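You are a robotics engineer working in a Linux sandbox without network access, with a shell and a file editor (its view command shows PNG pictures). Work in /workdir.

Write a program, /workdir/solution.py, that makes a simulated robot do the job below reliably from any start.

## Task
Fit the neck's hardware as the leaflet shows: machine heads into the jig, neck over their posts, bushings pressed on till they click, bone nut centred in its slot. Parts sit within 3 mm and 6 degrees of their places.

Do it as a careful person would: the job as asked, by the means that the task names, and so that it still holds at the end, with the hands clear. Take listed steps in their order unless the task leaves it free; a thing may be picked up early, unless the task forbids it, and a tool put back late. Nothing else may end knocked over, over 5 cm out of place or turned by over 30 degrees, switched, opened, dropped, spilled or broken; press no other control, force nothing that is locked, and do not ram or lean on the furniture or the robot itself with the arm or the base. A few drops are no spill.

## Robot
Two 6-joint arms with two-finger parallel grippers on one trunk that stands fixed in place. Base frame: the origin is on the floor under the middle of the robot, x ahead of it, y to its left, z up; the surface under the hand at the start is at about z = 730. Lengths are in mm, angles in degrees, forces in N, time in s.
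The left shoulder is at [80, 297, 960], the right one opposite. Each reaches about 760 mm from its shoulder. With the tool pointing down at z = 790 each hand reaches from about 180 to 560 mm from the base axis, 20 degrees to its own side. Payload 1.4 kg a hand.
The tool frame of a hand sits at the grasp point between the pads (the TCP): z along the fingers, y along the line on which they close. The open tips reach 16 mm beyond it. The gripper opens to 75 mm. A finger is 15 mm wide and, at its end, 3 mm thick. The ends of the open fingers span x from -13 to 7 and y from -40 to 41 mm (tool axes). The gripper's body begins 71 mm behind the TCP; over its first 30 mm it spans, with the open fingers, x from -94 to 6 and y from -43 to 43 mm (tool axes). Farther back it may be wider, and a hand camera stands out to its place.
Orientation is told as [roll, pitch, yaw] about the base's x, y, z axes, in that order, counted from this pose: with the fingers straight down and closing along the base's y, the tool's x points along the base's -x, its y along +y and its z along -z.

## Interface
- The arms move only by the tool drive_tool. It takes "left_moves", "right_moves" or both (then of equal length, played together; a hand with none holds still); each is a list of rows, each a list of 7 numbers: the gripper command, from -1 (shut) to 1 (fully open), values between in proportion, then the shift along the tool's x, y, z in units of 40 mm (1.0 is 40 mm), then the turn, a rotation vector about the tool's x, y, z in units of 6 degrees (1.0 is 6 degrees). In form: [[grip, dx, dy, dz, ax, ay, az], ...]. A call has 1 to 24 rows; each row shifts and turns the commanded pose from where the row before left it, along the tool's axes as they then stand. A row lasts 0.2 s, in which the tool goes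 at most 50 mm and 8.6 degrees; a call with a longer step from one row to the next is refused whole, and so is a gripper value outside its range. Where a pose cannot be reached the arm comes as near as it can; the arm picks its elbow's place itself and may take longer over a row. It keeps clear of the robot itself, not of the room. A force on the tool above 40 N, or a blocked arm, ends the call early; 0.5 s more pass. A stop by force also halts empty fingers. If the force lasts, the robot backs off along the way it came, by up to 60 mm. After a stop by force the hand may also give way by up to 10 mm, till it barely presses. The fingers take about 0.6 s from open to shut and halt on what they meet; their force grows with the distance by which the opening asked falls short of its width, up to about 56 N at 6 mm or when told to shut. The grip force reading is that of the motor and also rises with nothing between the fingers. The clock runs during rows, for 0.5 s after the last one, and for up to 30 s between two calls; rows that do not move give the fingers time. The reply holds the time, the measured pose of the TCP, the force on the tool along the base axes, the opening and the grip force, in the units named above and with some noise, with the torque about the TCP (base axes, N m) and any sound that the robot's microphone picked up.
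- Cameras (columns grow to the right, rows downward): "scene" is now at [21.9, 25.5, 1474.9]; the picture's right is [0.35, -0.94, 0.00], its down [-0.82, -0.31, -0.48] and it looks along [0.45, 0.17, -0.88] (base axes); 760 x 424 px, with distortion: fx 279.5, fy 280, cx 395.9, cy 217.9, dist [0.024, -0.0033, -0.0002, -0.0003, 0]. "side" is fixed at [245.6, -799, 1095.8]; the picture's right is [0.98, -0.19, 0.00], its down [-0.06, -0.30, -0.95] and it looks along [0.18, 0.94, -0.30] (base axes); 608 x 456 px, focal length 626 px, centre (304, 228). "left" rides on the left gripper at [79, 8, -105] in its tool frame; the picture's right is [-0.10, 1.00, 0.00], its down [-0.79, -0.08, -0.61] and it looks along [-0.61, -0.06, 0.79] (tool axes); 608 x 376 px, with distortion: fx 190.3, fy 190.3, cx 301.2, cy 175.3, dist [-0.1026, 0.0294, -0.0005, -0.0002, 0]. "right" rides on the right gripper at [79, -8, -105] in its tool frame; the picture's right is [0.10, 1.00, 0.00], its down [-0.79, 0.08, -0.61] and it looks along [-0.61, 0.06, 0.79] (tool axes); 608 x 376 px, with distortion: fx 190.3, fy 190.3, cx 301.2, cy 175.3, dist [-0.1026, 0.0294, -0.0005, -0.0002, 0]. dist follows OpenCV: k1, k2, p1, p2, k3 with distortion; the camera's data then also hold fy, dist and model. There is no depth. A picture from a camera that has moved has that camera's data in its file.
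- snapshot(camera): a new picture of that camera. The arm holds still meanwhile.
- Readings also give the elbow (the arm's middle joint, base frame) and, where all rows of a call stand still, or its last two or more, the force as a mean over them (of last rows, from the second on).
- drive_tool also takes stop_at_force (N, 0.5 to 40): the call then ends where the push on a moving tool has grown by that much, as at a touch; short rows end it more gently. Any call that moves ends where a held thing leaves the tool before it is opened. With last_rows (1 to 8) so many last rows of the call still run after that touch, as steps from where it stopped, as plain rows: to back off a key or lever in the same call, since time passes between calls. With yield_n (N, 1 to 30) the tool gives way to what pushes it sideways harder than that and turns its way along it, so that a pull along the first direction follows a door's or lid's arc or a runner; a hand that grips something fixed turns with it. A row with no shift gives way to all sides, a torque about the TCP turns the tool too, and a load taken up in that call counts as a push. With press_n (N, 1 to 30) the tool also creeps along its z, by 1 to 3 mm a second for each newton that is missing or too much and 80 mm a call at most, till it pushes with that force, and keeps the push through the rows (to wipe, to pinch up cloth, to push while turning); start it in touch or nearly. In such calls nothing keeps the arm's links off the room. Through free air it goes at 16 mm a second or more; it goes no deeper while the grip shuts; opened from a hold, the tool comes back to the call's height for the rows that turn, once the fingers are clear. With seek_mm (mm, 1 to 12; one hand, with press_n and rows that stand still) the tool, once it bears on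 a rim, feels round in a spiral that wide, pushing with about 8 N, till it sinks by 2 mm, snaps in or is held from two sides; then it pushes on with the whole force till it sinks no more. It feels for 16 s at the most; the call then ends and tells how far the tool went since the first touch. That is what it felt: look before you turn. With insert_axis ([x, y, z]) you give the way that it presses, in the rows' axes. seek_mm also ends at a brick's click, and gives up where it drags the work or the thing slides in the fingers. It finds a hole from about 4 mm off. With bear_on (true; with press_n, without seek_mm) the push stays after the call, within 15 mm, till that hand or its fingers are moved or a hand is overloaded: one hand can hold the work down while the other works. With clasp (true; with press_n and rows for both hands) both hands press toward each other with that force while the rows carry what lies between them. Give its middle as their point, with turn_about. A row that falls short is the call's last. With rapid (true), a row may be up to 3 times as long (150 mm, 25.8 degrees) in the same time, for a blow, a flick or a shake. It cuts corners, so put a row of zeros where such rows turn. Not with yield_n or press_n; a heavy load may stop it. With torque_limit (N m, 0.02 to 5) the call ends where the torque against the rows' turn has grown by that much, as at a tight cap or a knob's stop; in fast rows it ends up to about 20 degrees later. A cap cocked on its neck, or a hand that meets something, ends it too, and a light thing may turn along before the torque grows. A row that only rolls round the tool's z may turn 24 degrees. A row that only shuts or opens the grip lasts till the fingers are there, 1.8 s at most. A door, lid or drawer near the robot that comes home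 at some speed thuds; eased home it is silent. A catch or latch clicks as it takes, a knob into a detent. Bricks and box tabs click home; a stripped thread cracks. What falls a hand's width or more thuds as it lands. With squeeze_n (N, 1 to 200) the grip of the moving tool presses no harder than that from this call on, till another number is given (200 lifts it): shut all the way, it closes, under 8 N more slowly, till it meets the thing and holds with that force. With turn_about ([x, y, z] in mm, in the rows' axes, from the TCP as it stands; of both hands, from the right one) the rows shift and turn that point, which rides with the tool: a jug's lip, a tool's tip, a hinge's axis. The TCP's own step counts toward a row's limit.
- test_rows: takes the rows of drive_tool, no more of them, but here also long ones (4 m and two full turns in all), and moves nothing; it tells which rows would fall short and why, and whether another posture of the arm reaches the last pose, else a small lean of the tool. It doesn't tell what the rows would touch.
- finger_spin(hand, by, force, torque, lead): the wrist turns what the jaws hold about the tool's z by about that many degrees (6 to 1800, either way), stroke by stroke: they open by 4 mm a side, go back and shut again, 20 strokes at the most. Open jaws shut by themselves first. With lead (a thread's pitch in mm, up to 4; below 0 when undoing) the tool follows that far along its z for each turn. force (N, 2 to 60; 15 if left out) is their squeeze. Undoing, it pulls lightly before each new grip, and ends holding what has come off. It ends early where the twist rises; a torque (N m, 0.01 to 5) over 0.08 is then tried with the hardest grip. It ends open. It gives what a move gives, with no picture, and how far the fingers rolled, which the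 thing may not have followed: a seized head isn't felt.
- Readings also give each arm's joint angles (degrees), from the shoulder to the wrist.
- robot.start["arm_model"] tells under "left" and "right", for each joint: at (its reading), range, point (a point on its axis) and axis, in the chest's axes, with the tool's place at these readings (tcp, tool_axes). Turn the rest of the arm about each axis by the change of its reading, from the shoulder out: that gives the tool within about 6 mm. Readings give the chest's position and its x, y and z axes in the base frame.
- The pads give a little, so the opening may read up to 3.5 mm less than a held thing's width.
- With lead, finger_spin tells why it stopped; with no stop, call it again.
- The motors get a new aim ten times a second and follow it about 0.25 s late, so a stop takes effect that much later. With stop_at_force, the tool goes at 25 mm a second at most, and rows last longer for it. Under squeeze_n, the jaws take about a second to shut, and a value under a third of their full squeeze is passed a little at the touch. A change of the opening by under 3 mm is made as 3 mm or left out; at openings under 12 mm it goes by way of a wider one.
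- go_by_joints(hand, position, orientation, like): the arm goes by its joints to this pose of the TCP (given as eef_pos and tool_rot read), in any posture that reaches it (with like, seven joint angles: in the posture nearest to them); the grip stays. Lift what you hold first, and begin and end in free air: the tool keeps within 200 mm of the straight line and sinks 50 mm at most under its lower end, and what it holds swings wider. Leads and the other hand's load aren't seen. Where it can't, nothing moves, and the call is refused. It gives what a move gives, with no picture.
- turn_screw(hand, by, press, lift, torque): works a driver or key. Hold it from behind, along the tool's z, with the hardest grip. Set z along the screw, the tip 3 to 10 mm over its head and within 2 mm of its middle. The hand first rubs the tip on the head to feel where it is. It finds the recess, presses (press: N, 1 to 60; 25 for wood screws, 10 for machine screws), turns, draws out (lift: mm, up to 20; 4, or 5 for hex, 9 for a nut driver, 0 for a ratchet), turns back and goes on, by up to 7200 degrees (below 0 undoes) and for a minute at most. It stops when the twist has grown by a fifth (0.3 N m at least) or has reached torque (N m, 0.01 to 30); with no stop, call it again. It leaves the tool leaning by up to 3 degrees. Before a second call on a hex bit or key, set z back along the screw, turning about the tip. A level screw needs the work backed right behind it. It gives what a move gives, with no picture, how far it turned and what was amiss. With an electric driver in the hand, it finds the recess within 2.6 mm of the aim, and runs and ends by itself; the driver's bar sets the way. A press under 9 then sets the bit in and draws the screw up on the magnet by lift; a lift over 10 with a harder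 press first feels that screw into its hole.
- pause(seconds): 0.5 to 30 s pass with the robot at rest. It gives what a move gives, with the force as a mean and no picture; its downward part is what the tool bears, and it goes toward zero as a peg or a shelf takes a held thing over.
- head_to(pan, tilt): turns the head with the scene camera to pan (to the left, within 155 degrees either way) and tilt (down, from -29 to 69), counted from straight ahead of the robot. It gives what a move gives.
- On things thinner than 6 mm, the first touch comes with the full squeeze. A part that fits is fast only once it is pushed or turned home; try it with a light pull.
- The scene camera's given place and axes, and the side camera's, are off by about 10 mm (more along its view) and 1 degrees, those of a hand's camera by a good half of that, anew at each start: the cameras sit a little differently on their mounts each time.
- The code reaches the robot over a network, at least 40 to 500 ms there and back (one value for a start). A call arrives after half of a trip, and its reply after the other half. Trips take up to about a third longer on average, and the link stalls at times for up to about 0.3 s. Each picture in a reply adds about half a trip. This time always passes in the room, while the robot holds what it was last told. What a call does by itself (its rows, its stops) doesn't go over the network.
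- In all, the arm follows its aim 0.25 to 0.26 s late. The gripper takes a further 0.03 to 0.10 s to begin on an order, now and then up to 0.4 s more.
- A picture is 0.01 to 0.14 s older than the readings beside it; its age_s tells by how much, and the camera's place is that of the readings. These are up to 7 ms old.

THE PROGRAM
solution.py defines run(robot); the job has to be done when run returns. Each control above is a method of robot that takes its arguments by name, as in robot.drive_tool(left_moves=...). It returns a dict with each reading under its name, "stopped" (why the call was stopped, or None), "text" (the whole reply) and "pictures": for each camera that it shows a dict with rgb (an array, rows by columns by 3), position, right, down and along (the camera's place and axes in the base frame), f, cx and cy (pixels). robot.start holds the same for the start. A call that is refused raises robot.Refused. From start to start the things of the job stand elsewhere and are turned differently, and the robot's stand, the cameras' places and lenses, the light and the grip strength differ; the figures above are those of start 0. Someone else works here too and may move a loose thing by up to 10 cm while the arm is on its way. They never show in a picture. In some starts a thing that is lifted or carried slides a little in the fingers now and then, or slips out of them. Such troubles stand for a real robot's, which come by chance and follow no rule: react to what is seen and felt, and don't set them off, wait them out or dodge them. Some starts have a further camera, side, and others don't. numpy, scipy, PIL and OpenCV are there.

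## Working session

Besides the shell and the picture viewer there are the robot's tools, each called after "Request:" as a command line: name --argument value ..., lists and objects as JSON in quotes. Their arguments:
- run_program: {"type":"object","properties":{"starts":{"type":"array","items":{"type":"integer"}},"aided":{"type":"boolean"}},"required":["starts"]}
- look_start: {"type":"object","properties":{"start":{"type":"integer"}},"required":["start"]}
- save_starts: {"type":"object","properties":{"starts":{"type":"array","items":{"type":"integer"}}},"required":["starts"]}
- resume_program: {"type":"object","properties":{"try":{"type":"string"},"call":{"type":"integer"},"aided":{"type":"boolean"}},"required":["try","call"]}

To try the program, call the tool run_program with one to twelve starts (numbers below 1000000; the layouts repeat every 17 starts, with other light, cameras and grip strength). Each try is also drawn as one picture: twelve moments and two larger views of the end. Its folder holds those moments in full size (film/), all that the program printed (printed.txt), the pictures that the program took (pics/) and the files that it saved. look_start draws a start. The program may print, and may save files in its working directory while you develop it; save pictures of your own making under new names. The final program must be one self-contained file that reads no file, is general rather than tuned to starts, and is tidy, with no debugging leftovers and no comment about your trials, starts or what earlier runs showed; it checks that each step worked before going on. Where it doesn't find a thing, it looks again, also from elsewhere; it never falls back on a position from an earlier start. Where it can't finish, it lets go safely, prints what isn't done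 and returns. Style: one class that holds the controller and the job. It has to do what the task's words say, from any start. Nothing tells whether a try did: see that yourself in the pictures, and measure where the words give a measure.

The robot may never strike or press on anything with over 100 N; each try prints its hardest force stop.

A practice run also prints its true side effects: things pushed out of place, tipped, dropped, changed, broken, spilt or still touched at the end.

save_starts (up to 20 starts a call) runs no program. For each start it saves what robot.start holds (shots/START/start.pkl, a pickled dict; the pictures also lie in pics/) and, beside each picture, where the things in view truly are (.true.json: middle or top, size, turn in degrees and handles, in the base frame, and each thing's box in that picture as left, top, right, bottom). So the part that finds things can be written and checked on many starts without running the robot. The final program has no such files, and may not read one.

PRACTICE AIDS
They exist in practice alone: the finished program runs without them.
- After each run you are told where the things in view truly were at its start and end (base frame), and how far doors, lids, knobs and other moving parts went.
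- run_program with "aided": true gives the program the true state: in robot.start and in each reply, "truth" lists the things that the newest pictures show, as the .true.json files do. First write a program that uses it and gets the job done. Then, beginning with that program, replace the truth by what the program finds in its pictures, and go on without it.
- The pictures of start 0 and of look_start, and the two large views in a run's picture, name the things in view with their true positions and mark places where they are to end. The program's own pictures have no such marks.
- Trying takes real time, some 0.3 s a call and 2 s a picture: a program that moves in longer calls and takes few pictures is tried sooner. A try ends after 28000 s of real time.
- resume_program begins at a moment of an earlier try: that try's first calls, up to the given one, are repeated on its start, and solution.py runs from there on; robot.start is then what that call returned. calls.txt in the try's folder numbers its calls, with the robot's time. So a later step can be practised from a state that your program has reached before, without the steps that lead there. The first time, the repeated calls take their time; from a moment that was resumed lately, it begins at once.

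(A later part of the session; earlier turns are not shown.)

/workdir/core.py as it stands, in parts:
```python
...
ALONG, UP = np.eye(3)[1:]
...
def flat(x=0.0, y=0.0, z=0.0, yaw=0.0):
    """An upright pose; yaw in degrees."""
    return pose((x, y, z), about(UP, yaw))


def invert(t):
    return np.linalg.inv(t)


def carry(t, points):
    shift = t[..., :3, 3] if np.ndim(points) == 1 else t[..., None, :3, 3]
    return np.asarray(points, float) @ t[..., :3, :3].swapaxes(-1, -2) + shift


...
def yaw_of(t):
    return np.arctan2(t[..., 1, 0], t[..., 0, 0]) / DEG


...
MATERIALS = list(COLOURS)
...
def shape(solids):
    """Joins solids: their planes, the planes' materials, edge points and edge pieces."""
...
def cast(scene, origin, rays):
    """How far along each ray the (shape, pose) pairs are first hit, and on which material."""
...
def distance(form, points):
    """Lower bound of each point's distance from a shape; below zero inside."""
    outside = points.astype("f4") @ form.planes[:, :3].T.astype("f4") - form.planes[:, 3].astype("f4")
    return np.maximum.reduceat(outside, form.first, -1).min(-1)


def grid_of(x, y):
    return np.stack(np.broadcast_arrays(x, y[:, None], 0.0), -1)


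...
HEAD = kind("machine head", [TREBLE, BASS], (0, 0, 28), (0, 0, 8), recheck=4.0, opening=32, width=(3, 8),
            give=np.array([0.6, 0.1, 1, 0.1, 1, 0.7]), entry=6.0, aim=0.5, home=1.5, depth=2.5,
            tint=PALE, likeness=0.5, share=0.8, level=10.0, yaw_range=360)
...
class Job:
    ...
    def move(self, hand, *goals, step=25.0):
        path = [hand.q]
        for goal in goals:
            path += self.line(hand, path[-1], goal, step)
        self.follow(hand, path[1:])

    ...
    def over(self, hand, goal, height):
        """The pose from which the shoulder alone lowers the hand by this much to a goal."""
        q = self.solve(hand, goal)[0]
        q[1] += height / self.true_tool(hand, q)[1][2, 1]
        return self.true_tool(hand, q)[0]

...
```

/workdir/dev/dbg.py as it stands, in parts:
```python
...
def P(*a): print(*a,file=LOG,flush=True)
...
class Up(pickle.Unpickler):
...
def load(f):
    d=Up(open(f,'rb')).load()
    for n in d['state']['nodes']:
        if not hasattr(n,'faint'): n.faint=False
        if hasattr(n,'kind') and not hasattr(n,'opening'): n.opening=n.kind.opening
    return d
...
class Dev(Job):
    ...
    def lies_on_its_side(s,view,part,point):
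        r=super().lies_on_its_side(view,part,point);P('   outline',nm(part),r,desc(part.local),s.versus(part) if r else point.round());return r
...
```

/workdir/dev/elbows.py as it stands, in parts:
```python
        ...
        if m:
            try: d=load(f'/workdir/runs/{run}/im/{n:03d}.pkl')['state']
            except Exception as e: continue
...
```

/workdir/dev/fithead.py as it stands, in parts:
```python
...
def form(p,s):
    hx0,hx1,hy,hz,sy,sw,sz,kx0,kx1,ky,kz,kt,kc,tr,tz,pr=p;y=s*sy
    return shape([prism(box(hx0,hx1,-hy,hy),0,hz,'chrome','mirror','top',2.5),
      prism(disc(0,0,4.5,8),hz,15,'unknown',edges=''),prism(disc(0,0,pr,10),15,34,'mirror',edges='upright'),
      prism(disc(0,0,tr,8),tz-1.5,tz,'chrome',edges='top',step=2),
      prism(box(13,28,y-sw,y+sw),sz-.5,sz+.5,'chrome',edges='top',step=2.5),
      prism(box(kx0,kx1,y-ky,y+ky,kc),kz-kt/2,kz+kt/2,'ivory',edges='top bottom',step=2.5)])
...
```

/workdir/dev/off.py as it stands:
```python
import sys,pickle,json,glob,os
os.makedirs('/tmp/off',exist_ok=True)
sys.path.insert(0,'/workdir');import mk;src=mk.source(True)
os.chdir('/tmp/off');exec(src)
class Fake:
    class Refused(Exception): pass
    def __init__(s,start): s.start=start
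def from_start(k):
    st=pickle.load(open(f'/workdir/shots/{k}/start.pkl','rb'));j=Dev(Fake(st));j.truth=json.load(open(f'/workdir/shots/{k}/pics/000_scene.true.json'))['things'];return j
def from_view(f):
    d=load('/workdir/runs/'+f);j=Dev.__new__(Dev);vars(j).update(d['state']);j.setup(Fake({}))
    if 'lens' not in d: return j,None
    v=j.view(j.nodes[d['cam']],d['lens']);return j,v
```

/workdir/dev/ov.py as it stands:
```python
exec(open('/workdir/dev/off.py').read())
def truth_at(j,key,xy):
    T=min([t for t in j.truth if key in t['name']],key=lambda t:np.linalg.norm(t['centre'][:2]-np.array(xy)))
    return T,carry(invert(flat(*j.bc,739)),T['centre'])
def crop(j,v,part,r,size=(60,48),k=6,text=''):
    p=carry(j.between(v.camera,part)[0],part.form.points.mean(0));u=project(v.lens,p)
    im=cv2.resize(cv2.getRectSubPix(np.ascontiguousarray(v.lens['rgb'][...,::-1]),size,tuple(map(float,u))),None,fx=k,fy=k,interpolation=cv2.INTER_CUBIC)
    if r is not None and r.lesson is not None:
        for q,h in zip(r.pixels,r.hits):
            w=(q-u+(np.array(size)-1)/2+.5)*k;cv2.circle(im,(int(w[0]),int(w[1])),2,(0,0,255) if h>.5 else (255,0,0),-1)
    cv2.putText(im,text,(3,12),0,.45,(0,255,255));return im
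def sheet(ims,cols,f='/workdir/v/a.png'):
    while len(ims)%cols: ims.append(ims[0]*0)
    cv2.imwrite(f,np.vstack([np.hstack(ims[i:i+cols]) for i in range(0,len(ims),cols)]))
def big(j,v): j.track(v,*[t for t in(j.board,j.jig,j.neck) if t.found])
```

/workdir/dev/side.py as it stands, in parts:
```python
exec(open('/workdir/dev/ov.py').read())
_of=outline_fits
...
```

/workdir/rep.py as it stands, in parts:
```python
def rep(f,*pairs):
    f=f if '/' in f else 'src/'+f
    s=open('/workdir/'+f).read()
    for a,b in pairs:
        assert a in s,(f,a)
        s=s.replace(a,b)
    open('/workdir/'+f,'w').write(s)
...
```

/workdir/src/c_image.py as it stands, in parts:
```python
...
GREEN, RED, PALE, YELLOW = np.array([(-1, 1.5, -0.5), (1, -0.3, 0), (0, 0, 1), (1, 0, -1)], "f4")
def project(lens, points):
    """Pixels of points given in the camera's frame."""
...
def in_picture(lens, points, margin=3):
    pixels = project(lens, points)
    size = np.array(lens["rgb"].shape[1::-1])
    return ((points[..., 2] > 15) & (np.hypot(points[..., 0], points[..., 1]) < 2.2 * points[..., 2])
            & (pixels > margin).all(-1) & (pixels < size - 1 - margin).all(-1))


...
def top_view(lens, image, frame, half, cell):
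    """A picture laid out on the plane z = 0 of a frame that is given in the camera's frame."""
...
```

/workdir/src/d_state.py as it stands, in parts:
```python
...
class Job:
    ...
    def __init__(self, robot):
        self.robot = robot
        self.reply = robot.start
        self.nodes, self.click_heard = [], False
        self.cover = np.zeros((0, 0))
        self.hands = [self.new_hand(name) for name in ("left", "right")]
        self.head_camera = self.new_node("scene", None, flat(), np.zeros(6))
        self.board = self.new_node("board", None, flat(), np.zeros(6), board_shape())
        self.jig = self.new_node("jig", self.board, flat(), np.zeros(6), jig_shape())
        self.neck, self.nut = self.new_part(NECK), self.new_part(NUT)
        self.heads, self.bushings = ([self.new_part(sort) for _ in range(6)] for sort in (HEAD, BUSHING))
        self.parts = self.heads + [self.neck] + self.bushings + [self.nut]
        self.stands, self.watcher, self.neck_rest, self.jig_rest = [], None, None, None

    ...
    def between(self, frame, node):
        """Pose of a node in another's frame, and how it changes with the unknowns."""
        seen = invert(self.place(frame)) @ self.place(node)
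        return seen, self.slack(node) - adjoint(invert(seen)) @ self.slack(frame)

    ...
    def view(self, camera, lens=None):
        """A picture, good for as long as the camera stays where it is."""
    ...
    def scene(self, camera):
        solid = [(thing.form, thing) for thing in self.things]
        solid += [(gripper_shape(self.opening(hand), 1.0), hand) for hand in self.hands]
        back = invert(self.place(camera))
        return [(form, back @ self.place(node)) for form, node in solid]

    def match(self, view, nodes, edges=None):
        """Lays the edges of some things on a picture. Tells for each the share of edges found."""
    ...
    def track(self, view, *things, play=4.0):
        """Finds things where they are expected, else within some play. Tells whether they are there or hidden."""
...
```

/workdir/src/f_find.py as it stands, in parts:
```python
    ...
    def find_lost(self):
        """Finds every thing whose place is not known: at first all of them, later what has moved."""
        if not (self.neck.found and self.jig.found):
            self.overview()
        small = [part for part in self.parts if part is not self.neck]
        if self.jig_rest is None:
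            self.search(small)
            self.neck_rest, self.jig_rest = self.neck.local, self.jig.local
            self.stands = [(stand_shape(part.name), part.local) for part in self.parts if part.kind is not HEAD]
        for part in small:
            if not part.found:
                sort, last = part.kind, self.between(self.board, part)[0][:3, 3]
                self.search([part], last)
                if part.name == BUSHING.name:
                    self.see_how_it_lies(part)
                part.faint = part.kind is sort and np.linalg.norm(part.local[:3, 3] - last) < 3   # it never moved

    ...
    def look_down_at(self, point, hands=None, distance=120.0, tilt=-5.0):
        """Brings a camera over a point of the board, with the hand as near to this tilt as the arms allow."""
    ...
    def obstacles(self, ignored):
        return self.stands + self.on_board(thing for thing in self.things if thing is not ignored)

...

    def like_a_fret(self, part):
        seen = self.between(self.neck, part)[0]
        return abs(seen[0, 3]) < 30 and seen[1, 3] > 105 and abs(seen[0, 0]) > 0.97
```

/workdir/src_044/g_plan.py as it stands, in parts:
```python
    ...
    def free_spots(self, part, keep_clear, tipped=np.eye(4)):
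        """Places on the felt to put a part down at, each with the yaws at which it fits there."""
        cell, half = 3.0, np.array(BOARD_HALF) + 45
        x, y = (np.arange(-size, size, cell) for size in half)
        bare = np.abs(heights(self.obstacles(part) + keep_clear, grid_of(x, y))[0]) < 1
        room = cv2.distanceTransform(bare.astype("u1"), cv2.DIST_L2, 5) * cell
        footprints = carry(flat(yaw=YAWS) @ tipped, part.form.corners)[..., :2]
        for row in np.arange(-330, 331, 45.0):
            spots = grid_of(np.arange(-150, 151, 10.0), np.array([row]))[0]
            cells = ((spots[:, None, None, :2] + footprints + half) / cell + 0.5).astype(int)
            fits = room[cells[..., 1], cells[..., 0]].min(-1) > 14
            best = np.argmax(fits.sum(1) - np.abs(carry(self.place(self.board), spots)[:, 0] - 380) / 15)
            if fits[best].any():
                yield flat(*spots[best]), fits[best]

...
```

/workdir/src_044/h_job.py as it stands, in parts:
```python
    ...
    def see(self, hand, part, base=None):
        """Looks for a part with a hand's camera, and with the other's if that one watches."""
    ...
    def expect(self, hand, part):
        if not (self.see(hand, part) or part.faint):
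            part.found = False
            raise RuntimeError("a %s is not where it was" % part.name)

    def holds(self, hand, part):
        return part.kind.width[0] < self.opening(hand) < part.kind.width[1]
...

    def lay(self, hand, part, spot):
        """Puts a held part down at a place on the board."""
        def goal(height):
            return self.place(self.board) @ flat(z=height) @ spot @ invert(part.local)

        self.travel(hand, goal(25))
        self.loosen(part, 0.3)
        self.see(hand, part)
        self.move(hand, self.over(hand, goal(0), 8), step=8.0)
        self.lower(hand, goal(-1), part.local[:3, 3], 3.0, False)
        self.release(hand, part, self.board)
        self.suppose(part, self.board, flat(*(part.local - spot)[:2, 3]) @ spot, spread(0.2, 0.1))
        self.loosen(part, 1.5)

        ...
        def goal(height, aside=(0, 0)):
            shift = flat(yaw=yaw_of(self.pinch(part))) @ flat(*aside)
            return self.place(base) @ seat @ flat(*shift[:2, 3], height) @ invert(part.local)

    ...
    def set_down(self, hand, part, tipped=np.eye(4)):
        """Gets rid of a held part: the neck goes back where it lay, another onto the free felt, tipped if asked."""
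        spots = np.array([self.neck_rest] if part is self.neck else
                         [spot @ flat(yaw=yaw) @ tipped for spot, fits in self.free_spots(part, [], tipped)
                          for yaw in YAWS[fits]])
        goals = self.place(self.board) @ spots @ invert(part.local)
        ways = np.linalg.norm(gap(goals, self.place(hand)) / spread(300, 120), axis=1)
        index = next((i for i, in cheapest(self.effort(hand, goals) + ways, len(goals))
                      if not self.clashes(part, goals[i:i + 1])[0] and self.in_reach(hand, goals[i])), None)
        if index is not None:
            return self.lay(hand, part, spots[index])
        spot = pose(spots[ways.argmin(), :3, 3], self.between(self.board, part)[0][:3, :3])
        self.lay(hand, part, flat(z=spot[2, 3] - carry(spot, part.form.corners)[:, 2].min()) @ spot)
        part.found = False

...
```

```bash
cd /workdir && cat dev/dbg.py | head -150; grep -n "def heights" -A12 src/b_shapes.py src/a_geom.py; grep -n "def cast" -A25 src/*.py; grep -n "def grid_of" -A4 src/*.py; ls runs | tr '\n' ' '
```

```text
import pickle,time,os,traceback
np.set_printoptions(suppress=True,linewidth=220,precision=2)
LOG=open('log.txt','w')
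def P(*a): print(*a,file=LOG,flush=True)
def six(v): return np.r_[v[:3],v[3:]/DEG].round(2)
def desc(t): return f"[{t[0,3]:.1f} {t[1,3]:.1f} {t[2,3]:.1f} y{yaw_of(t):.1f} l{lean_of(t):.1f}]"
def tdesc(t): return f"[{t[0,3]:.1f} {t[1,3]:.1f} {t[2,3]:.1f} y{wrap(yaw_of(t)+180):.0f} t{np.arcsin(t[2,0]*-1)/DEG:.0f}]"
CONST={k:globals()[k] for k in('HEAD','BUSHING','NUT','NECK','TREBLE','BASS')}
CONST.update({'S%d'%i:s for i,(f,s) in enumerate(HEAD_SEATS)})
CONST.update(NS=NUT_IN_SLOT,BF=BUSHING.forms[0],NF=NUT.forms[0],KF=NECK.forms[0],JF=jig_shape(),OF=board_shape())
CONST.update(HS=HEAD_ON_SIDE,BS=BUSHING_ON_SIDE,BT=BUSHING_ON_TOP,BSF=BUSHING_ON_SIDE.forms[0],BTF=BUSHING_ON_TOP.forms[0],**{'HS%d'%i:f for i,f in enumerate(HEAD_ON_SIDE.forms)})
class Pk(pickle.Pickler):
    def persistent_id(s,o):
        if isinstance(o,(SimpleNamespace,np.ndarray)):
            for k,v in CONST.items():
                if v is o: return k
class Up(pickle.Unpickler):
    def persistent_load(s,k): return CONST[k]
def save(o,f): Pk(open(f,'wb')).dump(o)
def load(f):
    d=Up(open(f,'rb')).load()
    for n in d['state']['nodes']:
        if not hasattr(n,'faint'): n.faint=False
        if hasattr(n,'kind') and not hasattr(n,'opening'): n.opening=n.kind.opening
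    return d
def nm(n): return n.name[:4].replace('mach','treb' if n.form is TREBLE else 'bass')+str(n.number)+{id(HEAD_ON_SIDE):'/side',id(BUSHING_ON_SIDE):'/side',id(BUSHING_ON_TOP):'/top'}.get(id(getattr(n,'kind',0)),'')
class Counted:
    def __init__(s,robot,job): s._r,s._j=robot,job;s.start=robot.start;s.Refused=robot.Refused
    def __getattr__(s,k):
        def f(**a):
            s._j.calls+=1;t=time.time();r=getattr(s._r,k)(**a);s._j.spent[k]=s._j.spent.get(k,0)+np.array([1,time.time()-t])
            if r.get('truth') and k=='snapshot': s._j.truth=r['truth']
            return r
        return f
class Dev(Job):
    def __init__(s,robot):
        s.n=0;s.truth=robot.start.get('truth');s.calls=0;s.spent={};s.setup(robot);super().__init__(s.robot);s.jig.form=CONST['JF'];s.board.form=CONST['OF']
    def new_node(s,*a,**k):
        n=super().new_node(*a,**k);n.number=len(s.nodes)-1;return n
    def setup(s,robot): s.t0=time.process_time();os.makedirs('im',exist_ok=True);s.cur=None;s.robot=Counted(robot,s)
    def snap(s): return dict({k:v for k,v in vars(s).items() if k not in('robot','cur','t0','trouble')},reply=dict(s.reply,pictures=None,truth=None))
    def flush(s):
        if s.cur is not None: cv2.imwrite(f'im/{s.cur.n:03d}.jpg',s.cur.draw[...,::-1],[1,88])
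    def view(s,camera,lens=None):
        s.flush();v=super().view(camera,lens);v.n=s.n;s.n+=1;v.draw=cv2.resize(v.lens['rgb'],None,fx=2,fy=2,interpolation=cv2.INTER_CUBIC);s.cur=v
        P(f'VIEW {v.n} {camera.name} t={s.reply["time_s"]} call={s.calls} cpu={time.process_time()-s.t0:.0f}',tdesc(s.place(camera.parent)))
        save(dict(lens=v.lens,cam=camera.number,state=s.snap()),f'im/{v.n:03d}.pkl')
        return v
    def match(s,view,nodes,*a,**k):
        r=super().match(view,nodes,*a,**k)
        if r.lesson is not None:
            s.last=r.pixels,r.hits
            P('    match',*[nm(n) for n in nodes],r.share.round(2),r.length.round(0),'surp %.1f'%r.surprise,six(r.lesson[2][:6]))
        else: P('    match',*[nm(n) for n in nodes],'unseen')
        s.lessons=getattr(view,'lessons',[])+[r];view.lessons=s.lessons
        return r
    def learn(s,*a):
        for r in getattr(s.cur,'lessons',[]):
            if r.lesson is not None and r.lesson[0] is a[0]:
                for u,h in zip(r.pixels,r.hits): cv2.circle(s.cur.draw,(int((u[0]*2+.5)*8),int((u[1]*2+.5)*8)),7,(255,0,0) if h>.5 else (0,0,255),-1,cv2.LINE_AA,3)
        s.lessons=None;super().learn(*a)
    def snap(s): return dict({k:v for k,v in vars(s).items() if k not in('robot','cur','t0','trouble','lessons','last')},reply=dict(s.reply,pictures=None,truth=None))
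    def take(s,reply):
        super().take(reply)
        x=[l for l in reply['text'].split('\n') if l and not l.startswith(('left_','right_','time_s','chest','head pan','left joints','right joints','stops so far'))]
        if x or reply['stopped']: P('   !!',reply['stopped'],x)
    def versus(s,p):
        if not s.truth: return ''
        key={'machine head':'machine','bushing':'bushing','nut':'nut','neck':'neck','jig':'jig'}[p.name]
        mid={'machine':[16,2 if p.form is TREBLE else -2,18.5],'bushing':[0,0,5],'nut':[0,0,5],'neck':[0,240.2,12.5],'jig':[0,249.2,19]}[key]
        c=carry(s.place(p),mid);b=[t for t in s.truth if 'board' in t['name']]
        if b: s.bc=b[0]['centre'][:2]
        if hasattr(s,'bc'): c=carry(flat(*s.bc,739)@invert(s.place(s.board)),c)
        T=sorted([t for t in s.truth if key in t['name']],key=lambda t:np.linalg.norm(t['centre']-c))
        return f"err {(c-T[0]['centre']).round(1)} true {T[0]['name'][:4]} {T[0]['centre']} y{T[0]['yaw']} l{T[0]['tilt']}" if T else 'not shown'
    def track(s,view,*things,**k):
        r=super().track(view,*things,**k)
        if len(things)==1 and things[0] is not s.board: P('     ',nm(things[0]),r,desc(s.between(s.board,things[0])[0]),s.versus(things[0]))
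        elif s.neck.parent in s.hands or s.watcher: P('      neck',desc(s.between(s.jig,s.neck)[0]),s.versus(s.neck))
        return r
    def choose(s,view,part,*a,**k):
        r=super().choose(view,part,*a,**k);P('   choose',nm(part),r,desc(part.local),s.versus(part) if r else '');return r
    def lies_on_its_side(s,view,part,point):
        r=super().lies_on_its_side(view,part,point);P('   outline',nm(part),r,desc(part.local),s.versus(part) if r else point.round());return r
    def follow(s,hand,path,*a,**k):
        super().follow(hand,path,*a,**k);P('    moved',len(path),'short',((path[-1]-hand.q)/DEG).round(2),gap(s.true_tool(hand,path[-1])[0],s.place(hand))[:3].round(1),'F',s.reply[hand.name+'_contact_force'])
    def command(s,hand,path,rapid=False):
        q=hand.q;r=super().command(hand,path,rapid)
        if len(path)==3: print(*((path[0]-path[1])/DEG).round(2)[3:],*((hand.q-q)/DEG).round(2)[3:],*(q/DEG).round()[3:],hand.name,file=open('kicks.txt','a'))
        return r
    def trim(s,hand,goal,point,tol):
        c=s.calls;r=super().trim(hand,goal,point,tol);ch=s.steer(hand,goal,point)*[0,0,0,1,1,1]
        P(f'    trim {r:.1f} ->',(s.point_jacobian(hand,point)[:2]@ch).round(2),'yaw %.2f'%(ch[5]/DEG),s.calls-c,'kicks',(hand.kick[:,3:]/DEG).ravel().round(1));return r
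    def plan(s,part,base,seat,*a,**k):
        t=time.process_time();r=super().plan(part,base,seat,*a,**k)
        P('PLAN',nm(part),desc(s.place(part)),r[0].name,'from',tdesc(s.place(part)@r[1]),'to',nm(r[2]),tdesc(s.place(r[2])@r[3]@r[1]),'cpu %.1f'%(time.process_time()-t));return r
    def mark(s,tag):
        P(f'MARK {tag} call={s.calls} t={s.reply["time_s"]}');save(dict(state=s.snap()),f'im/c{s.calls}.pkl')
    def carry_on(s,part,base,seat,*a,**k):
        s.mark('carry');r=super().carry_on(part,base,seat,*a,**k);P('CARRIED',nm(part),r);return r
    def logged(s,f):
        try: return f()
        except RuntimeError as e:
            P('TROUBLE',e,'call',s.calls,'view',s.n-1);s.mark('trouble');s.troubles=getattr(s,'troubles',0)+1
            if s.troubles>=globals().get('MAXTROUBLE',99): raise KeyError('too much trouble: %s'%e)
            raise
    def persist(s,step): super().persist(lambda:s.logged(step))
    def find_lost(s): s.logged(super().find_lost)
    def empty_hands(s): s.logged(super().empty_hands)
    def draw_jig_near(s):
        s.mark('draw');r=super().draw_jig_near();P('DRAWN',r,desc(s.jig.local),s.versus(s.jig));return r
    def nut_is_centred(s,hand):
        a=s.nut.local[:3,3].round(1);r=super().nut_is_centred(hand);T=s.truth or [];true=np.nan
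        b=[t['centre'][:2] for t in T if 'bushing' in t['name']]
        if len(b)==6:
            n,k=([t['centre'][:2] for t in T if key in t['name']][0] for key in('nut','neck'))
            m=np.mean(b,0);w=np.array(k)-m;w/=np.linalg.norm(w);true=(np.array(n)-m)@[w[1],-w[0]]
        P('GAUGE',r,a,s.nut.local[:3,3].round(1),'true %.1f'%true);return r
    def set_down(s,hand,part,*a): P('SETDOWN',nm(part),tdesc(s.place(hand)));super().set_down(hand,part,*a);P('   set down',tdesc(s.place(hand)))
    def stand_up(s,part): s.mark('stand');P('STANDUP',nm(part),desc(part.local),s.versus(part));super().stand_up(part)
    def survey(s):
        super().survey()
        for p in s.things[1:]: P('FOUND',nm(p),desc(p.local),s.versus(p))
    def search(s,parts,near=None):
        s.searches=getattr(s,'searches',0)+1
        if s.searches>globals().get('MAXSEARCH',3): raise KeyError('too many searches')
        P('SEARCH',near);super().search(parts,near)
    def press(s,b):
        s.mark('press');r=super().press(b);P('PRESSED',nm(b),s.versus(b));return r
    def push(s,hand,point,force):
        a=s.place(hand);super().push(hand,point,force);P('   push',force,(hand.q/DEG).round(),tdesc(a),'moved',six(gap(s.place(hand)@pose(point),a@pose(point))),'click',s.click_heard)
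    def release(s,hand,part,base):
        P('   release',nm(part),'on',nm(base),desc(s.between(base,part)[0]),'w',s.opening(hand));super().release(hand,part,base)
    def set_fingers(s,hand,o):
        super().set_fingers(hand,o);P('    fingers',o,'->',s.opening(hand))
    def attach(s,node,parent):
        super().attach(node,parent)
        if parent is not None and parent.errors is not None: P('   in hand',nm(node),carry(node.local,carry(node.kind.grips[0,0],node.kind.pad))-node.kind.pad)
def run(robot):
    if 'RESUME' in globals():
        j=Dev.__new__(Dev);vars(j).update(load('/workdir/runs/'+RESUME)['state']);j.setup(robot);j.spent={}
    else: j=Dev(robot)
    try: script(j)
    except (KeyError,RuntimeError) as e: P('GAVE UP',traceback.format_exc()[-900:]);print('gave up',e)
    except Exception: P('CRASH',traceback.format_exc());print(traceback.format_exc()[-300:])
    j.flush();j.mark('end');P('cpu',time.process_time()-j.t0,j.spent)
src/b_shapes.py:221:def heights(scene, points):
src/b_shapes.py-222-    """Height and material of a scene's top, over or under each point."""
src/b_shapes.py-223-    eye = UP * 20000
src/b_shapes.py-224-    depth, material = cast(scene, eye, (points.reshape(-1, 3) * [1, 1, 0] - eye) / eye[2])
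src/b_shapes.py-225-    return (eye[2] - depth).reshape(points.shape[:-1]), material.reshape(points.shape[:-1])
src/b_shapes.py-226-
src/b_shapes.py-227-
src/b_shapes.py:188:def cast(scene, origin, rays):
src/b_shapes.py-189-    """How far along each ray the (shape, pose) pairs are first hit, and on which material."""
src/b_shapes.py-190-    depth, material = np.full(len(rays), np.inf), np.zeros(len(rays), int)
src/b_shapes.py-191-    for form, place in scene:
src/b_shapes.py-192-        start, way = carry(invert(place), origin), rays @ place[:3, :3]
src/b_shapes.py-193-        way[np.abs(way) < 1e-9] = 1e-9
src/b_shapes.py-194-        ends = (np.array([form.corners.min(0), form.corners.max(0)])[:, None] - start) / way
src/b_shapes.py-195-        near = np.flatnonzero(ends.min(0).max(1) < np.minimum(ends.max(0).min(1), depth))
src/b_shapes.py-196-        if not len(near):
src/b_shapes.py-197-            continue
src/b_shapes.py-198-        slope = (way[near] @ form.planes[:, :3].T).astype("f4")
src/b_shapes.py-199-        slope[np.abs(slope) < 1e-7] = 1e-7
src/b_shapes.py-200-        reach = (form.planes[:, 3] - form.planes[:, :3] @ start).astype("f4") / slope
src/b_shapes.py-201-        inward = np.where(slope < 0, reach, -np.inf)
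src/b_shapes.py-202-        enter = np.maximum.reduceat(inward, form.first, 1)
src/b_shapes.py-203-        leave = np.minimum.reduceat(np.where(slope > 0, reach, np.inf), form.first, 1)
src/b_shapes.py-204-        first = np.where((enter < leave) & (enter > 0), enter, np.inf).min(1)
src/b_shapes.py-205-        hit = first < depth[near]
src/b_shapes.py-206-        depth[near[hit]] = first[hit]
src/b_shapes.py-207-        material[near[hit]] = form.materials[np.abs(inward[hit] - first[hit, None]).argmin(1)]
src/b_shapes.py-208-    return depth, material
src/b_shapes.py-209-
src/b_shapes.py-210-
src/b_shapes.py-211-def distance(form, points):
src/b_shapes.py-212-    """Lower bound of each point's distance from a shape; below zero inside."""
src/b_shapes.py-213-    outside = points.astype("f4") @ form.planes[:, :3].T.astype("f4") - form.planes[:, 3].astype("f4")
src/b_shapes.py:217:def grid_of(x, y):
src/b_shapes.py-218-    return np.stack(np.broadcast_arrays(x, y[:, None], 0.0), -1)
src/b_shapes.py-219-
src/b_shapes.py-220-
src/b_shapes.py-221-def heights(scene, points):
002_start1 003_start0 004_start0 004_start5 005_start0 006_start0 006_start1 006_start2 006_start4 006_start9 007_start0 007_start5 008_start0 009_start0 009_start5 010_start0 010_start5 011_start0 012_start0 013_start0 014_start0 015_start0 016_start8 017_start0 017_start11 017_start3 017_start8 018_start0 018_start16 018_start8 019_start5 020_start5 020_start9 021_start5 021_start9 022_start9 023_start9 024_start9 025_start0 025_start1 025_start13 025_start3 025_start7 025_start8 026_start19 026_start21 026_start22 026_start23 026_start25 026_start26 026_start27 026_start28 026_start29 026_start31 026_start32 026_start33 027_start34 027_start35 027_start36 027_start37 027_start38 027_start39 027_start40 027_start41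 027_start42 027_start43 027_start44 027_start45 028_start46 028_start47 028_start48 028_start49 028_start50 028_start51 028_start52 028_start53 028_start54 028_start55 028_start58 028_start59 029_start60 029_start61 029_start62 029_start63 029_start64 029_start65 029_start66 029_start67 029_start68 029_start69 029_start70 029_start71 030_start58 031_start35 032_start47 033_start72 033_start73 033_start74 033_start75 033_start76 033_start77 033_start78 033_start79 033_start80 033_start81 033_start82 033_start83 034_start106 034_start72 034_start84 034_start85 034_start86 034_start87 034_start88 034_start89 034_start90 034_start91 034_start92 034_start93 035_start0 035_start1 035_start10 035_start11 035_start12 035_start13 035_start2 035_start5 035_start6 035_start9 036_start100 036_start101 036_start102 036_start103 036_start104 036_start105 036_start94 036_start95 036_start96 036_start97 036_start98 036_start99 037_start100 037_start101 038_start13 039_start9 040_start0 041_start101 042_start101 043_start101 044_start5 045_start100 045_start107 045_start108 045_start109 045_start110 045_start111 045_start112 045_start113 045_start114 045_start115 045_start116 045_start117 
```

```bash
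cd /workdir && cat > dev/bare.py <<'E'
exec(open('/workdir/dev/ov.py').read())
import re
def strange(self, view, part, spot):
    cell, half = 1.5, (48, 48)
    frame = self.between(view.camera, self.board)[0] @ flat(*carry(spot, part.form.points.mean(0))[:2])
    points = carry(frame, grid_of(*[np.arange(-48, 48, cell)] * 2))
    material = cast(self.scene(view.camera), np.zeros(3), points.reshape(-1, 3))[1].reshape(points.shape[:2])
    felt = cv2.erode(((material == MATERIALS.index("felt")) & in_picture(view.lens, points)).astype("u1"), np.ones((7, 7))) > 0
    green = top_view(view.lens, view.image @ GREEN / (view.image.sum(2) + 20), frame, half, cell)
    near = distance(part.form, carry(invert(self.between(view.camera, self.board)[0] @ spot), points) + [0, 0, 5]) < 12
    odd = felt & (green < 0.3 * np.median(green[felt]))
    return (odd & near).sum() * cell ** 2, (felt & near).sum() * cell ** 2, top_view(view.lens, view.image, frame, half, cell), felt & near, odd & near
out=[]
for log in sorted(glob.glob('/workdir/runs/0[34]*/log.txt')):
    run=log.split('/')[-2];n=None
    if run[:3] not in ('033','034','036','045','043','044','042'): continue
    for l in open(log):
        if l.startswith('VIEW'): n=int(l.split()[1])
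        m=re.match(r'   release (\S+) on boar5 \[(\S+) (\S+) (\S+) y(\S+) l(\S+)\] w (\S+)',l)
        if m and 'neck' not in m[1] and float(m[7])>2.5:
            try: j,v=from_view(f'{run}/im/{n:03d}.pkl')
            except Exception as e: continue
            held=[p for p in j.parts if p.parent in j.hands]
            if not held: continue
            p=held[0];big(j,v)
            if p.kind is HEAD: j.track(v,p)
            s=j.between(j.board,p)[0]
            if s[2,3]<15: continue
            r=strange(j,v,p,flat(*s[:2,3],0,yaw_of(s)))
            im=np.clip(r[2],0,255).astype('u1')[...,::-1].copy();im=cv2.resize(im,None,fx=4,fy=4)
            for mk_,c in((r[3],(255,255,0)),(r[4],(0,0,255))):
                cv2.drawContours(im,cv2.findContours(cv2.resize(mk_.astype('u1'),None,fx=4,fy=4,interpolation=0),cv2.RETR_LIST,1)[0],-1,c,1)
            cv2.putText(im,f'{run} {n} {r[0]:.0f}/{r[1]:.0f}',(3,12),0,.45,(0,255,255))
            out.append((r[0],r[1],run,n,im))
out.sort(key=lambda x:-x[0])
print(len(out),[(o[0],o[1],o[2],o[3]) for o in out[:14]]);print(np.percentile([o[1] for o in out],[0,10,50,100]))
sheet([o[4] for o in out[:12]],6)
E
time python dev/bare.py
```

```text
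150 [(np.float64(612.0), np.float64(1325.25), '044_start5', 119), (np.float64(357.75), np.float64(1881.0), '045_start109', 53), (np.float64(27.0), np.float64(1462.5), '033_start76', 10), (np.float64(0.0), np.float64(2018.25), '033_start72', 39), (np.float64(0.0), np.float64(1053.0), '033_start73', 91), (np.float64(0.0), np.float64(1039.5), '033_start73', 109), (np.float64(0.0), np.float64(2313.0), '033_start74', 41), (np.float64(0.0), np.float64(1064.25), '033_start74', 98), (np.float64(0.0), np.float64(1057.5), '033_start74', 116), (np.float64(0.0), np.float64(2358.0), '033_start75', 10), (np.float64(0.0), np.float64(488.25), '033_start75', 14), (np.float64(0.0), np.float64(1984.5), '033_start75', 31), (np.float64(0.0), np.float64(821.25), '033_start75', 43), (np.float64(0.0), np.float64(1136.25), '033_start75', 95)]
[ 321.75  994.27 1104.75 2756.25]
real	1m27.644s
user	2m40.312s
sys	0m2.266s
```

View /workdir/v/a.png

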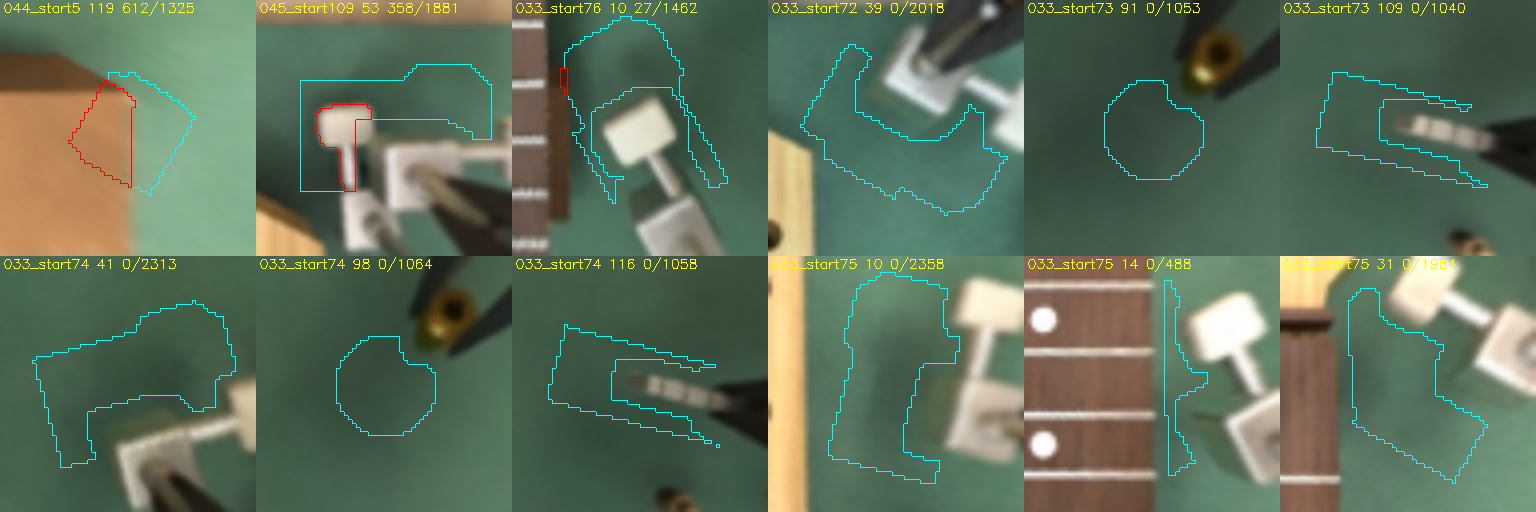

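```bash
cd /workdir && grep -vE "^    (moved|match )|   choose" runs/044_start5/log.txt | grep -n -B25 -A14 "^VIEW 119" | cut -c1-200; python mont.py v/a.png 2 0.8 - runs/044_start5/im/118.jpg runs/044_start5/im/119.jpg runs/044_start5/im/120.jpg runs/033_start76/im/010.jpg; grep -n "def board_shape" -A12 src/b_shapes.py; grep -n "def stand_shape" -A10 src/b_shapes.py; grep -n "NECK_BLOCKS" src/*
```

```text
66-    fingers 0 -> 9.0
67-VIEW 111 right t=977.7 call=440 cpu=26 [384.1 -232.2 780.7 y16 t44]
68-SETDOWN bush16/top [383.3 -231.6 781.1 y16 t44]
69-VIEW 112 right t=989.9 call=445 cpu=27 [396.2 -233.3 786.0 y-29 t-31]
70-   release bush16/top on boar5 [-61.9 -330.8 7.5 y-77.7 l75.4] w 9.0
71-    fingers 28 -> 28.1
72-   set down [385.9 -232.1 780.3 y-30 t-34]
73-SEARCH [ -61.94 -330.8     6.81]
74-VIEW 113 right t=1008.7 call=453 cpu=28 [385.8 -219.5 857.9 y15 t-6]
75-   outline bush16 False [-55.1 -332.8 0.0 y0.0 l0.0] [ -55. -333.   15.]
76-VIEW 114 right t=1013.0 call=456 cpu=30 [417.7 -209.9 857.8 y15 t-5]
77-   outline bush16/side True [-55.3 -332.5 0.0 y-120.0 l0.0] err [ 0.7  0.5 -2. ] true bras [388.0, -233.0, 746.0] y148.0 l90
78-VIEW 115 right t=1018.4 call=459 cpu=32 [397.1 -223.0 822.5 y15 t-10]
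79-   outline bush16/side True [-54.5 -332.1 0.0 y-120.0 l0.0] err [ 1.5  0.9 -2. ] true bras [388.0, -233.0, 746.0] y148.0 l90
80-MARK stand call=459 t=1018.4
81-STANDUP bush16/side [-54.5 -332.1 0.0 y-120.0 l0.0] err [ 1.5  0.9 -2. ] true bras [388.0, -233.0, 746.0] y148.0 l90
82-VIEW 116 right t=1025.5 call=462 cpu=33 [383.6 -222.4 812.0 y61 t-15]
83-      bush16/side True [-55.0 -332.3 -0.0 y-121.2 l0.1] err [ 1.   0.6 -2. ] true bras [388.0, -233.0, 746.0] y148.0 l90
84-VIEW 117 right t=1029.3 call=464 cpu=34 [397.4 -215.5 778.6 y59 t-12]
85-      bush16/side True [-55.2 -332.5 -0.0 y-122.4 l0.2] err [ 0.8  0.5 -2. ] true bras [388.0, -233.0, 746.0] y148.0 l90
86-    trim 2.5 -> [-0.6   0.56] yaw 0.89 1 kicks [1.2 0.9 1.  1.9 1.3 1.5]
87-   in hand bush16/side [0.28 0.96 1.29]
88-    fingers 0 -> 12.6
89-VIEW 118 right t=1040.8 call=469 cpu=35 [387.3 -220.7 777.8 y59 t-16]
90-SETDOWN bush16/side [387.4 -221.2 777.4 y59 t-16]
91:VIEW 119 right t=1050.6 call=473 cpu=37 [363.9 -138.7 781.8 y33 t44]
92-   release bush16/side on boar5 [-60.0 -239.1 3.0 y-150.0 l60.2] w 12.6
93-    fingers 28 -> 27.5
94-   set down [369.0 -137.4 789.2 y32 t46]
95-SEARCH [ -59.97 -239.08    3.17]
96-VIEW 120 right t=1074.1 call=482 cpu=37 [386.7 -125.4 858.4 y30 t-5]
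97-VIEW 121 right t=1081.5 call=486 cpu=39 [357.3 -143.4 822.2 y30 t10]
98-FINISHED
99-MARK end call=486 t=1081.5
100-cpu 40.631079109000005 {'drive_tool': array([ 73.  , 119.05]), 'test_rows': array([23., 17.]), 'snapshot': array([31.  , 24.01]), 'pause': array([10.  ,  7.23])}
82:def board_shape():
83-    x, y = BOARD_HALF
84-    return shape([prism(box(-x - 20, 3000, -3000, 3000), -30, -BOARD_THICKNESS, "table", edges=""),
85-                  prism(box(-x, x, -y, y), -BOARD_THICKNESS, 0, "felt", "ply side", "top", 8)])
86-
87-
88-def jig_shape():
89-    """Origin under the middle of the pockets, y toward the heel."""
90-    solids = [prism(box(-48, 48, -75, 75, 3), 0, 12, "ply", "ply side", "top bottom", 5),
91-              prism(box(-36, 36, 70, 572), 0, 12, "ply", "ply side", "top bottom", 8),
92-              prism(box(-39, 39, -56, 56), 12, POCKET_FLOOR, "steel", edges="top", step=4),
93-              prism(box(-29, 29, 493.5, 553.5), 12, 26, "cork", "cork side", step=4)]
94-    near, far, half, wall = 11.55, 34.35, 10.4, 3.7
167:def stand_shape(name):
168-    """What a part is laid out on, in that part's frame."""
169-    outlines = {"bushing": [disc(0, 0, 4.5)], "nut": [box(-13, 13, -8, 8)],
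170-                "neck": [box(-30, 30, -30, 30), box(-30, 30, 495, 555)]}[name]
171-    return shape([prism(outline, -NECK_BLOCKS, 0, "cork") for outline in outlines])
172-
173-
174-def gripper_shape(opening, grow=0.0, with_camera=False):
175-    """Fingers and body in the tool frame, the fingers grown by a margin."""
176-    outline = np.vstack([(FINGER_TIP, 2.6, -6.5, 0.2), FINGER, (-58, 28, -100, 3)])
177-    solids = [prism(box(-100, 8, -48, 48), -100, -58, "unknown", edges="")]
src/b_shapes.py:17:TABLE_HEIGHT, BOARD_THICKNESS, STAND_HEIGHT, NECK_BLOCKS = 730.0, 9.0, 8.0, 14.0
src/b_shapes.py:171:    return shape([prism(outline, -NECK_BLOCKS, 0, "cork") for outline in outlines])
src/f_find.py:47:        for thing, height, top in ((self.neck, NECK_BLOCKS, 19), (self.jig, 0, 12)):
```

View /workdir/v/a.png

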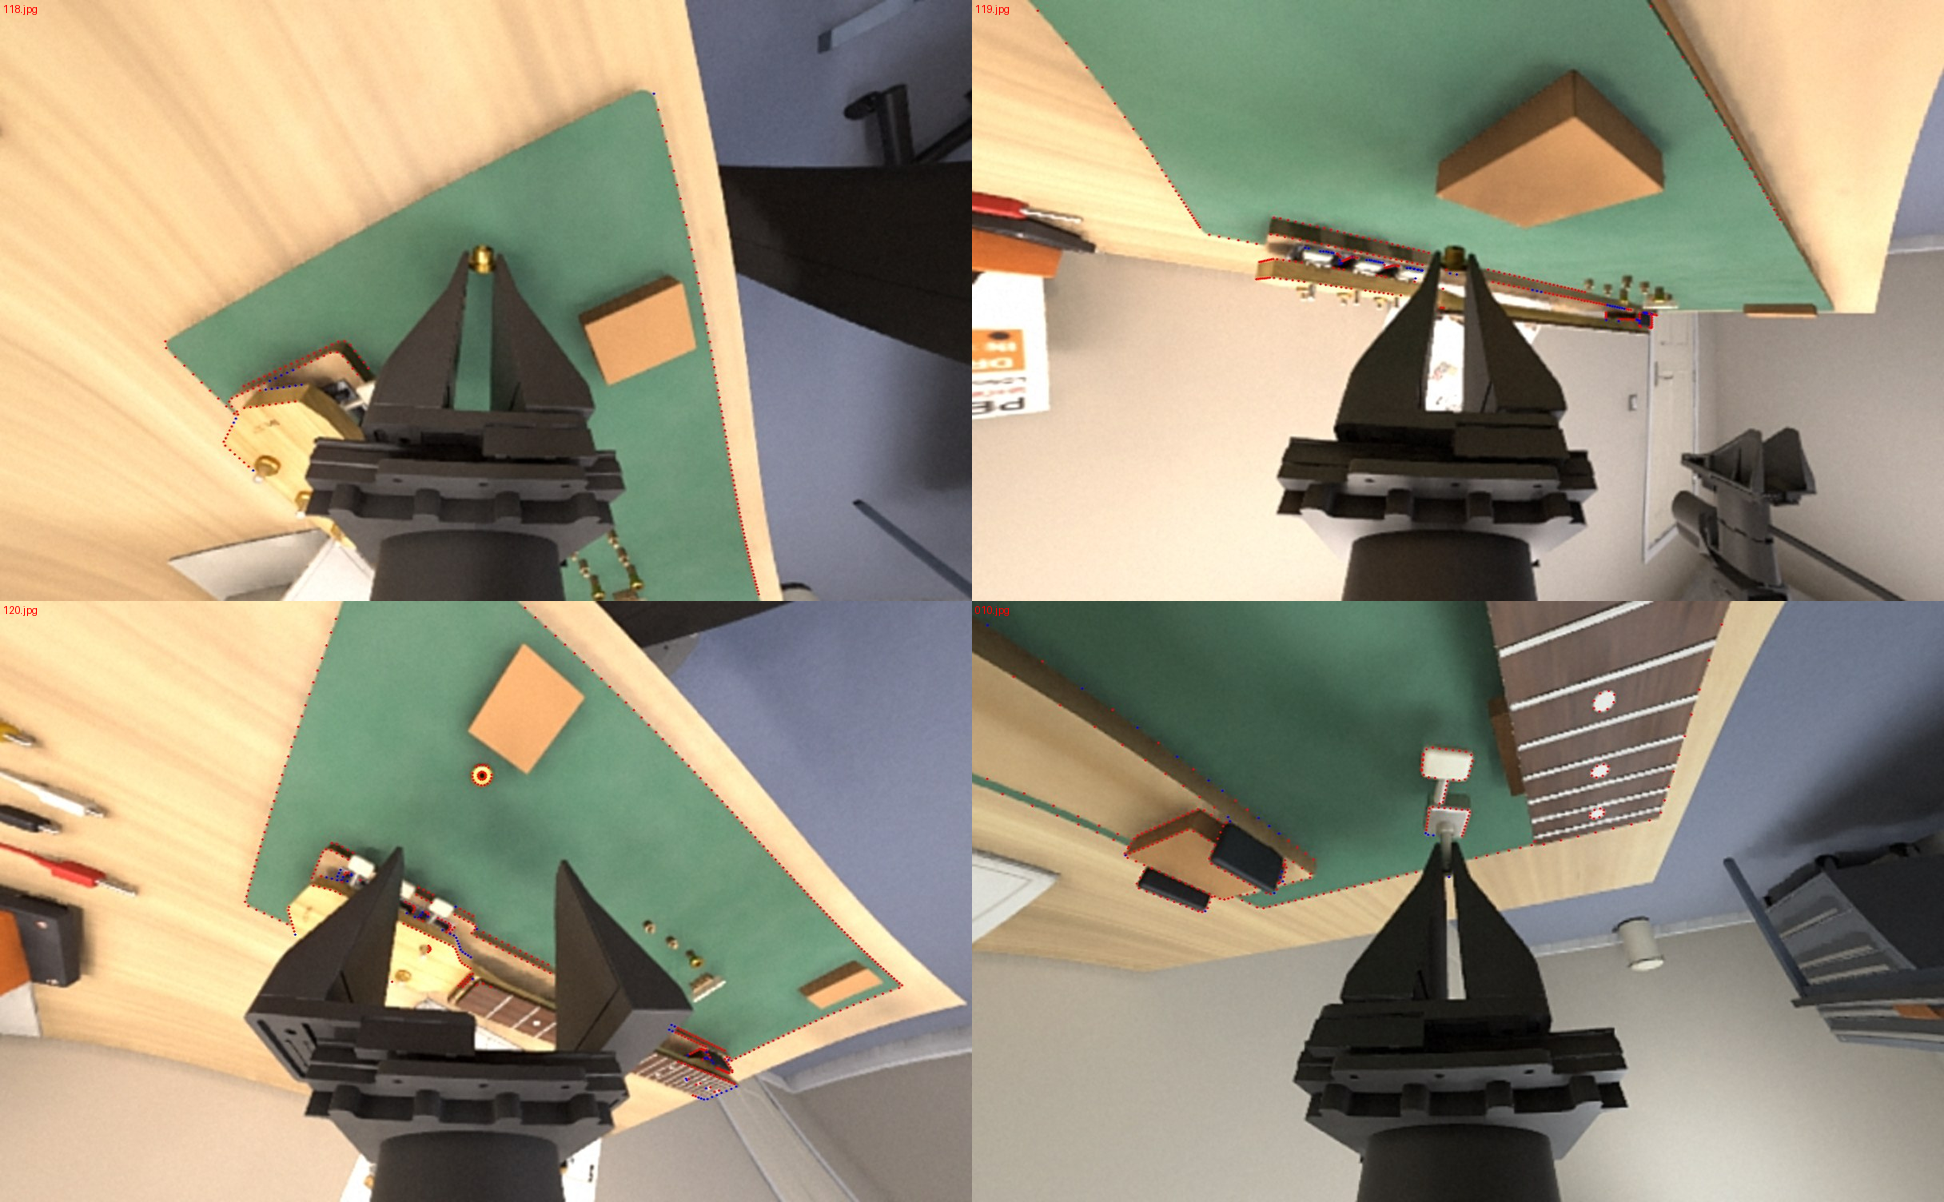

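```bash
cd /workdir && cat > /tmp/e.py <<'E'
import sys;sys.path.insert(0,'/workdir')
from rep import *
rep('src/d_state.py',("self.stands, self.watcher, self.neck_rest, self.jig_rest = [], None, None, None","self.stands, self.taken_spots = [], []\n        self.watcher, self.neck_rest, self.jig_rest = None, None, None"))
rep('src/f_find.py',("""        for part in small:
            if not part.found:
                sort, last""","""        while self.taken_spots:   # a part from near by has strayed there
            spot = self.taken_spots.pop()[1]
            for part in small:
                if part.found and part.seat is None and np.linalg.norm((part.local - spot)[:2, 3]) < 160:
                    view = self.look_down_at(part.local[:3, 3])
                    part.found = view is None or self.track(view, part)
        for part in small:
            if not part.found:
                sort, last"""),
("""    def like_a_fret(""","""    def is_bare(self, view, part, spot):
        \"\"\"Tells whether the felt shows round a spot for a part, wherever no known thing hides it.\"\"\"
        cell, board = 1.5, self.between(view.camera, self.board)[0]
        points = carry(spot, part.form.points.mean(0)) * (1 - UP) + grid_of(*[np.arange(-48, 48, cell)] * 2)
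        rays = carry(board, points)
        scene = self.scene(view.camera) + [(form, board @ place) for form, place in self.stands]
        material = cast(scene, np.zeros(3), rays.reshape(-1, 3))[1].reshape(rays.shape[:2])
        felt = (material == MATERIALS.index("felt")) & in_picture(view.lens, rays)
        felt = cv2.erode(felt.astype("u1"), np.ones((7, 7))) > 0
        green = view.image @ GREEN / (view.image.sum(2) + 20)
        green = cv2.remap(green, project(view.lens, rays).astype("f4"), None, cv2.INTER_LINEAR)
        near = felt & (distance(part.form, carry(invert(spot), points + 5 * UP)) < 12)
        return not near.any() or (green[near] < 0.3 * np.median(green[felt])).sum() * cell ** 2 < 60

    def like_a_fret("""))
rep('src/g_plan.py',("self.obstacles(part) + keep_clear,","self.obstacles(part) + self.taken_spots + keep_clear,"))
rep('src/h_job.py',("""        self.see(hand, part)
        self.move(hand, self.over(hand, goal(0), 8), step=8.0)""","""        self.see(hand, part)
        if check and not self.is_bare(self.view(hand.camera), part, spot):
            self.taken_spots.append((part.form, spot))
            raise RuntimeError("something lies where a %s was to be put down" % part.name)
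        self.move(hand, self.over(hand, goal(0), 8), step=8.0)"""),
("def lay(self, hand, part, spot):","def lay(self, hand, part, spot, check=True):"),
("return self.lay(hand, part, spots[index])","return self.lay(hand, part, spots[index], check=part is not self.neck and len(self.taken_spots) < 3)"),
("self.lay(hand, part, flat(z=spot[2, 3] - carry(spot, part.form.corners)[:, 2].min()) @ spot)","self.lay(hand, part, flat(z=spot[2, 3] - carry(spot, part.form.corners)[:, 2].min()) @ spot, check=False)"))
rep('dev/dbg.py',("def load(f):\n    d=Up(open(f,'rb')).load()\n","def load(f):\n    d=Up(open(f,'rb')).load();d['state'].setdefault('taken_spots',[])\n"),
("    def lies_on_its_side(","    def is_bare(s,*a):\n        r=super().is_bare(*a);P('   bare',r);return r\n    def lies_on_its_side("))
E
python /tmp/e.py; sed -n '/def set_down/,/part.found = False/p' src/h_job.py
cat > /tmp/t.py <<'E'
import os
exec(open('/workdir/dev/ov.py').read())
for run,n in (('044_start5',119),('045_start109',53),('033_start76',10),('033_start72',39)):
    j,v=from_view(f'{run}/im/{n:03d}.pkl');p=[p for p in j.parts if p.parent in j.hands][0];big(j,v)
    if p.kind is HEAD: j.track(v,p)
    s=j.between(j.board,p)[0];print(run,j.is_bare(v,p,flat(z=-25)@s))
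E
python /tmp/t.py
```

```text
    def set_down(self, hand, part, tipped=np.eye(4)):
        """Gets rid of a held part: the neck goes back where it lay, another onto the free felt, tipped if asked."""
        spots = np.array([self.neck_rest] if part is self.neck else
                         [spot @ flat(yaw=yaw) @ tipped for spot, fits in self.free_spots(part, [], tipped)
                          for yaw in YAWS[fits]])
        goals = self.place(self.board) @ spots @ invert(part.local)
        ways = np.linalg.norm(gap(goals, self.place(hand)) / spread(300, 120), axis=1)
        index = next((i for i, in cheapest(self.effort(hand, goals) + ways, len(goals))
                      if not self.clashes(part, goals[i:i + 1])[0] and self.in_reach(hand, goals[i])), None)
        if index is not None:
            return self.lay(hand, part, spots[index], check=part is not self.neck and len(self.taken_spots) < 3)
        spot = pose(spots[ways.argmin(), :3, 3], self.between(self.board, part)[0][:3, :3])
        self.lay(hand, part, flat(z=spot[2, 3] - carry(spot, part.form.corners)[:, 2].min()) @ spot, check=False)
        part.found = False
044_start5 True
045_start109 False
033_start76 True
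033_start72 True
```

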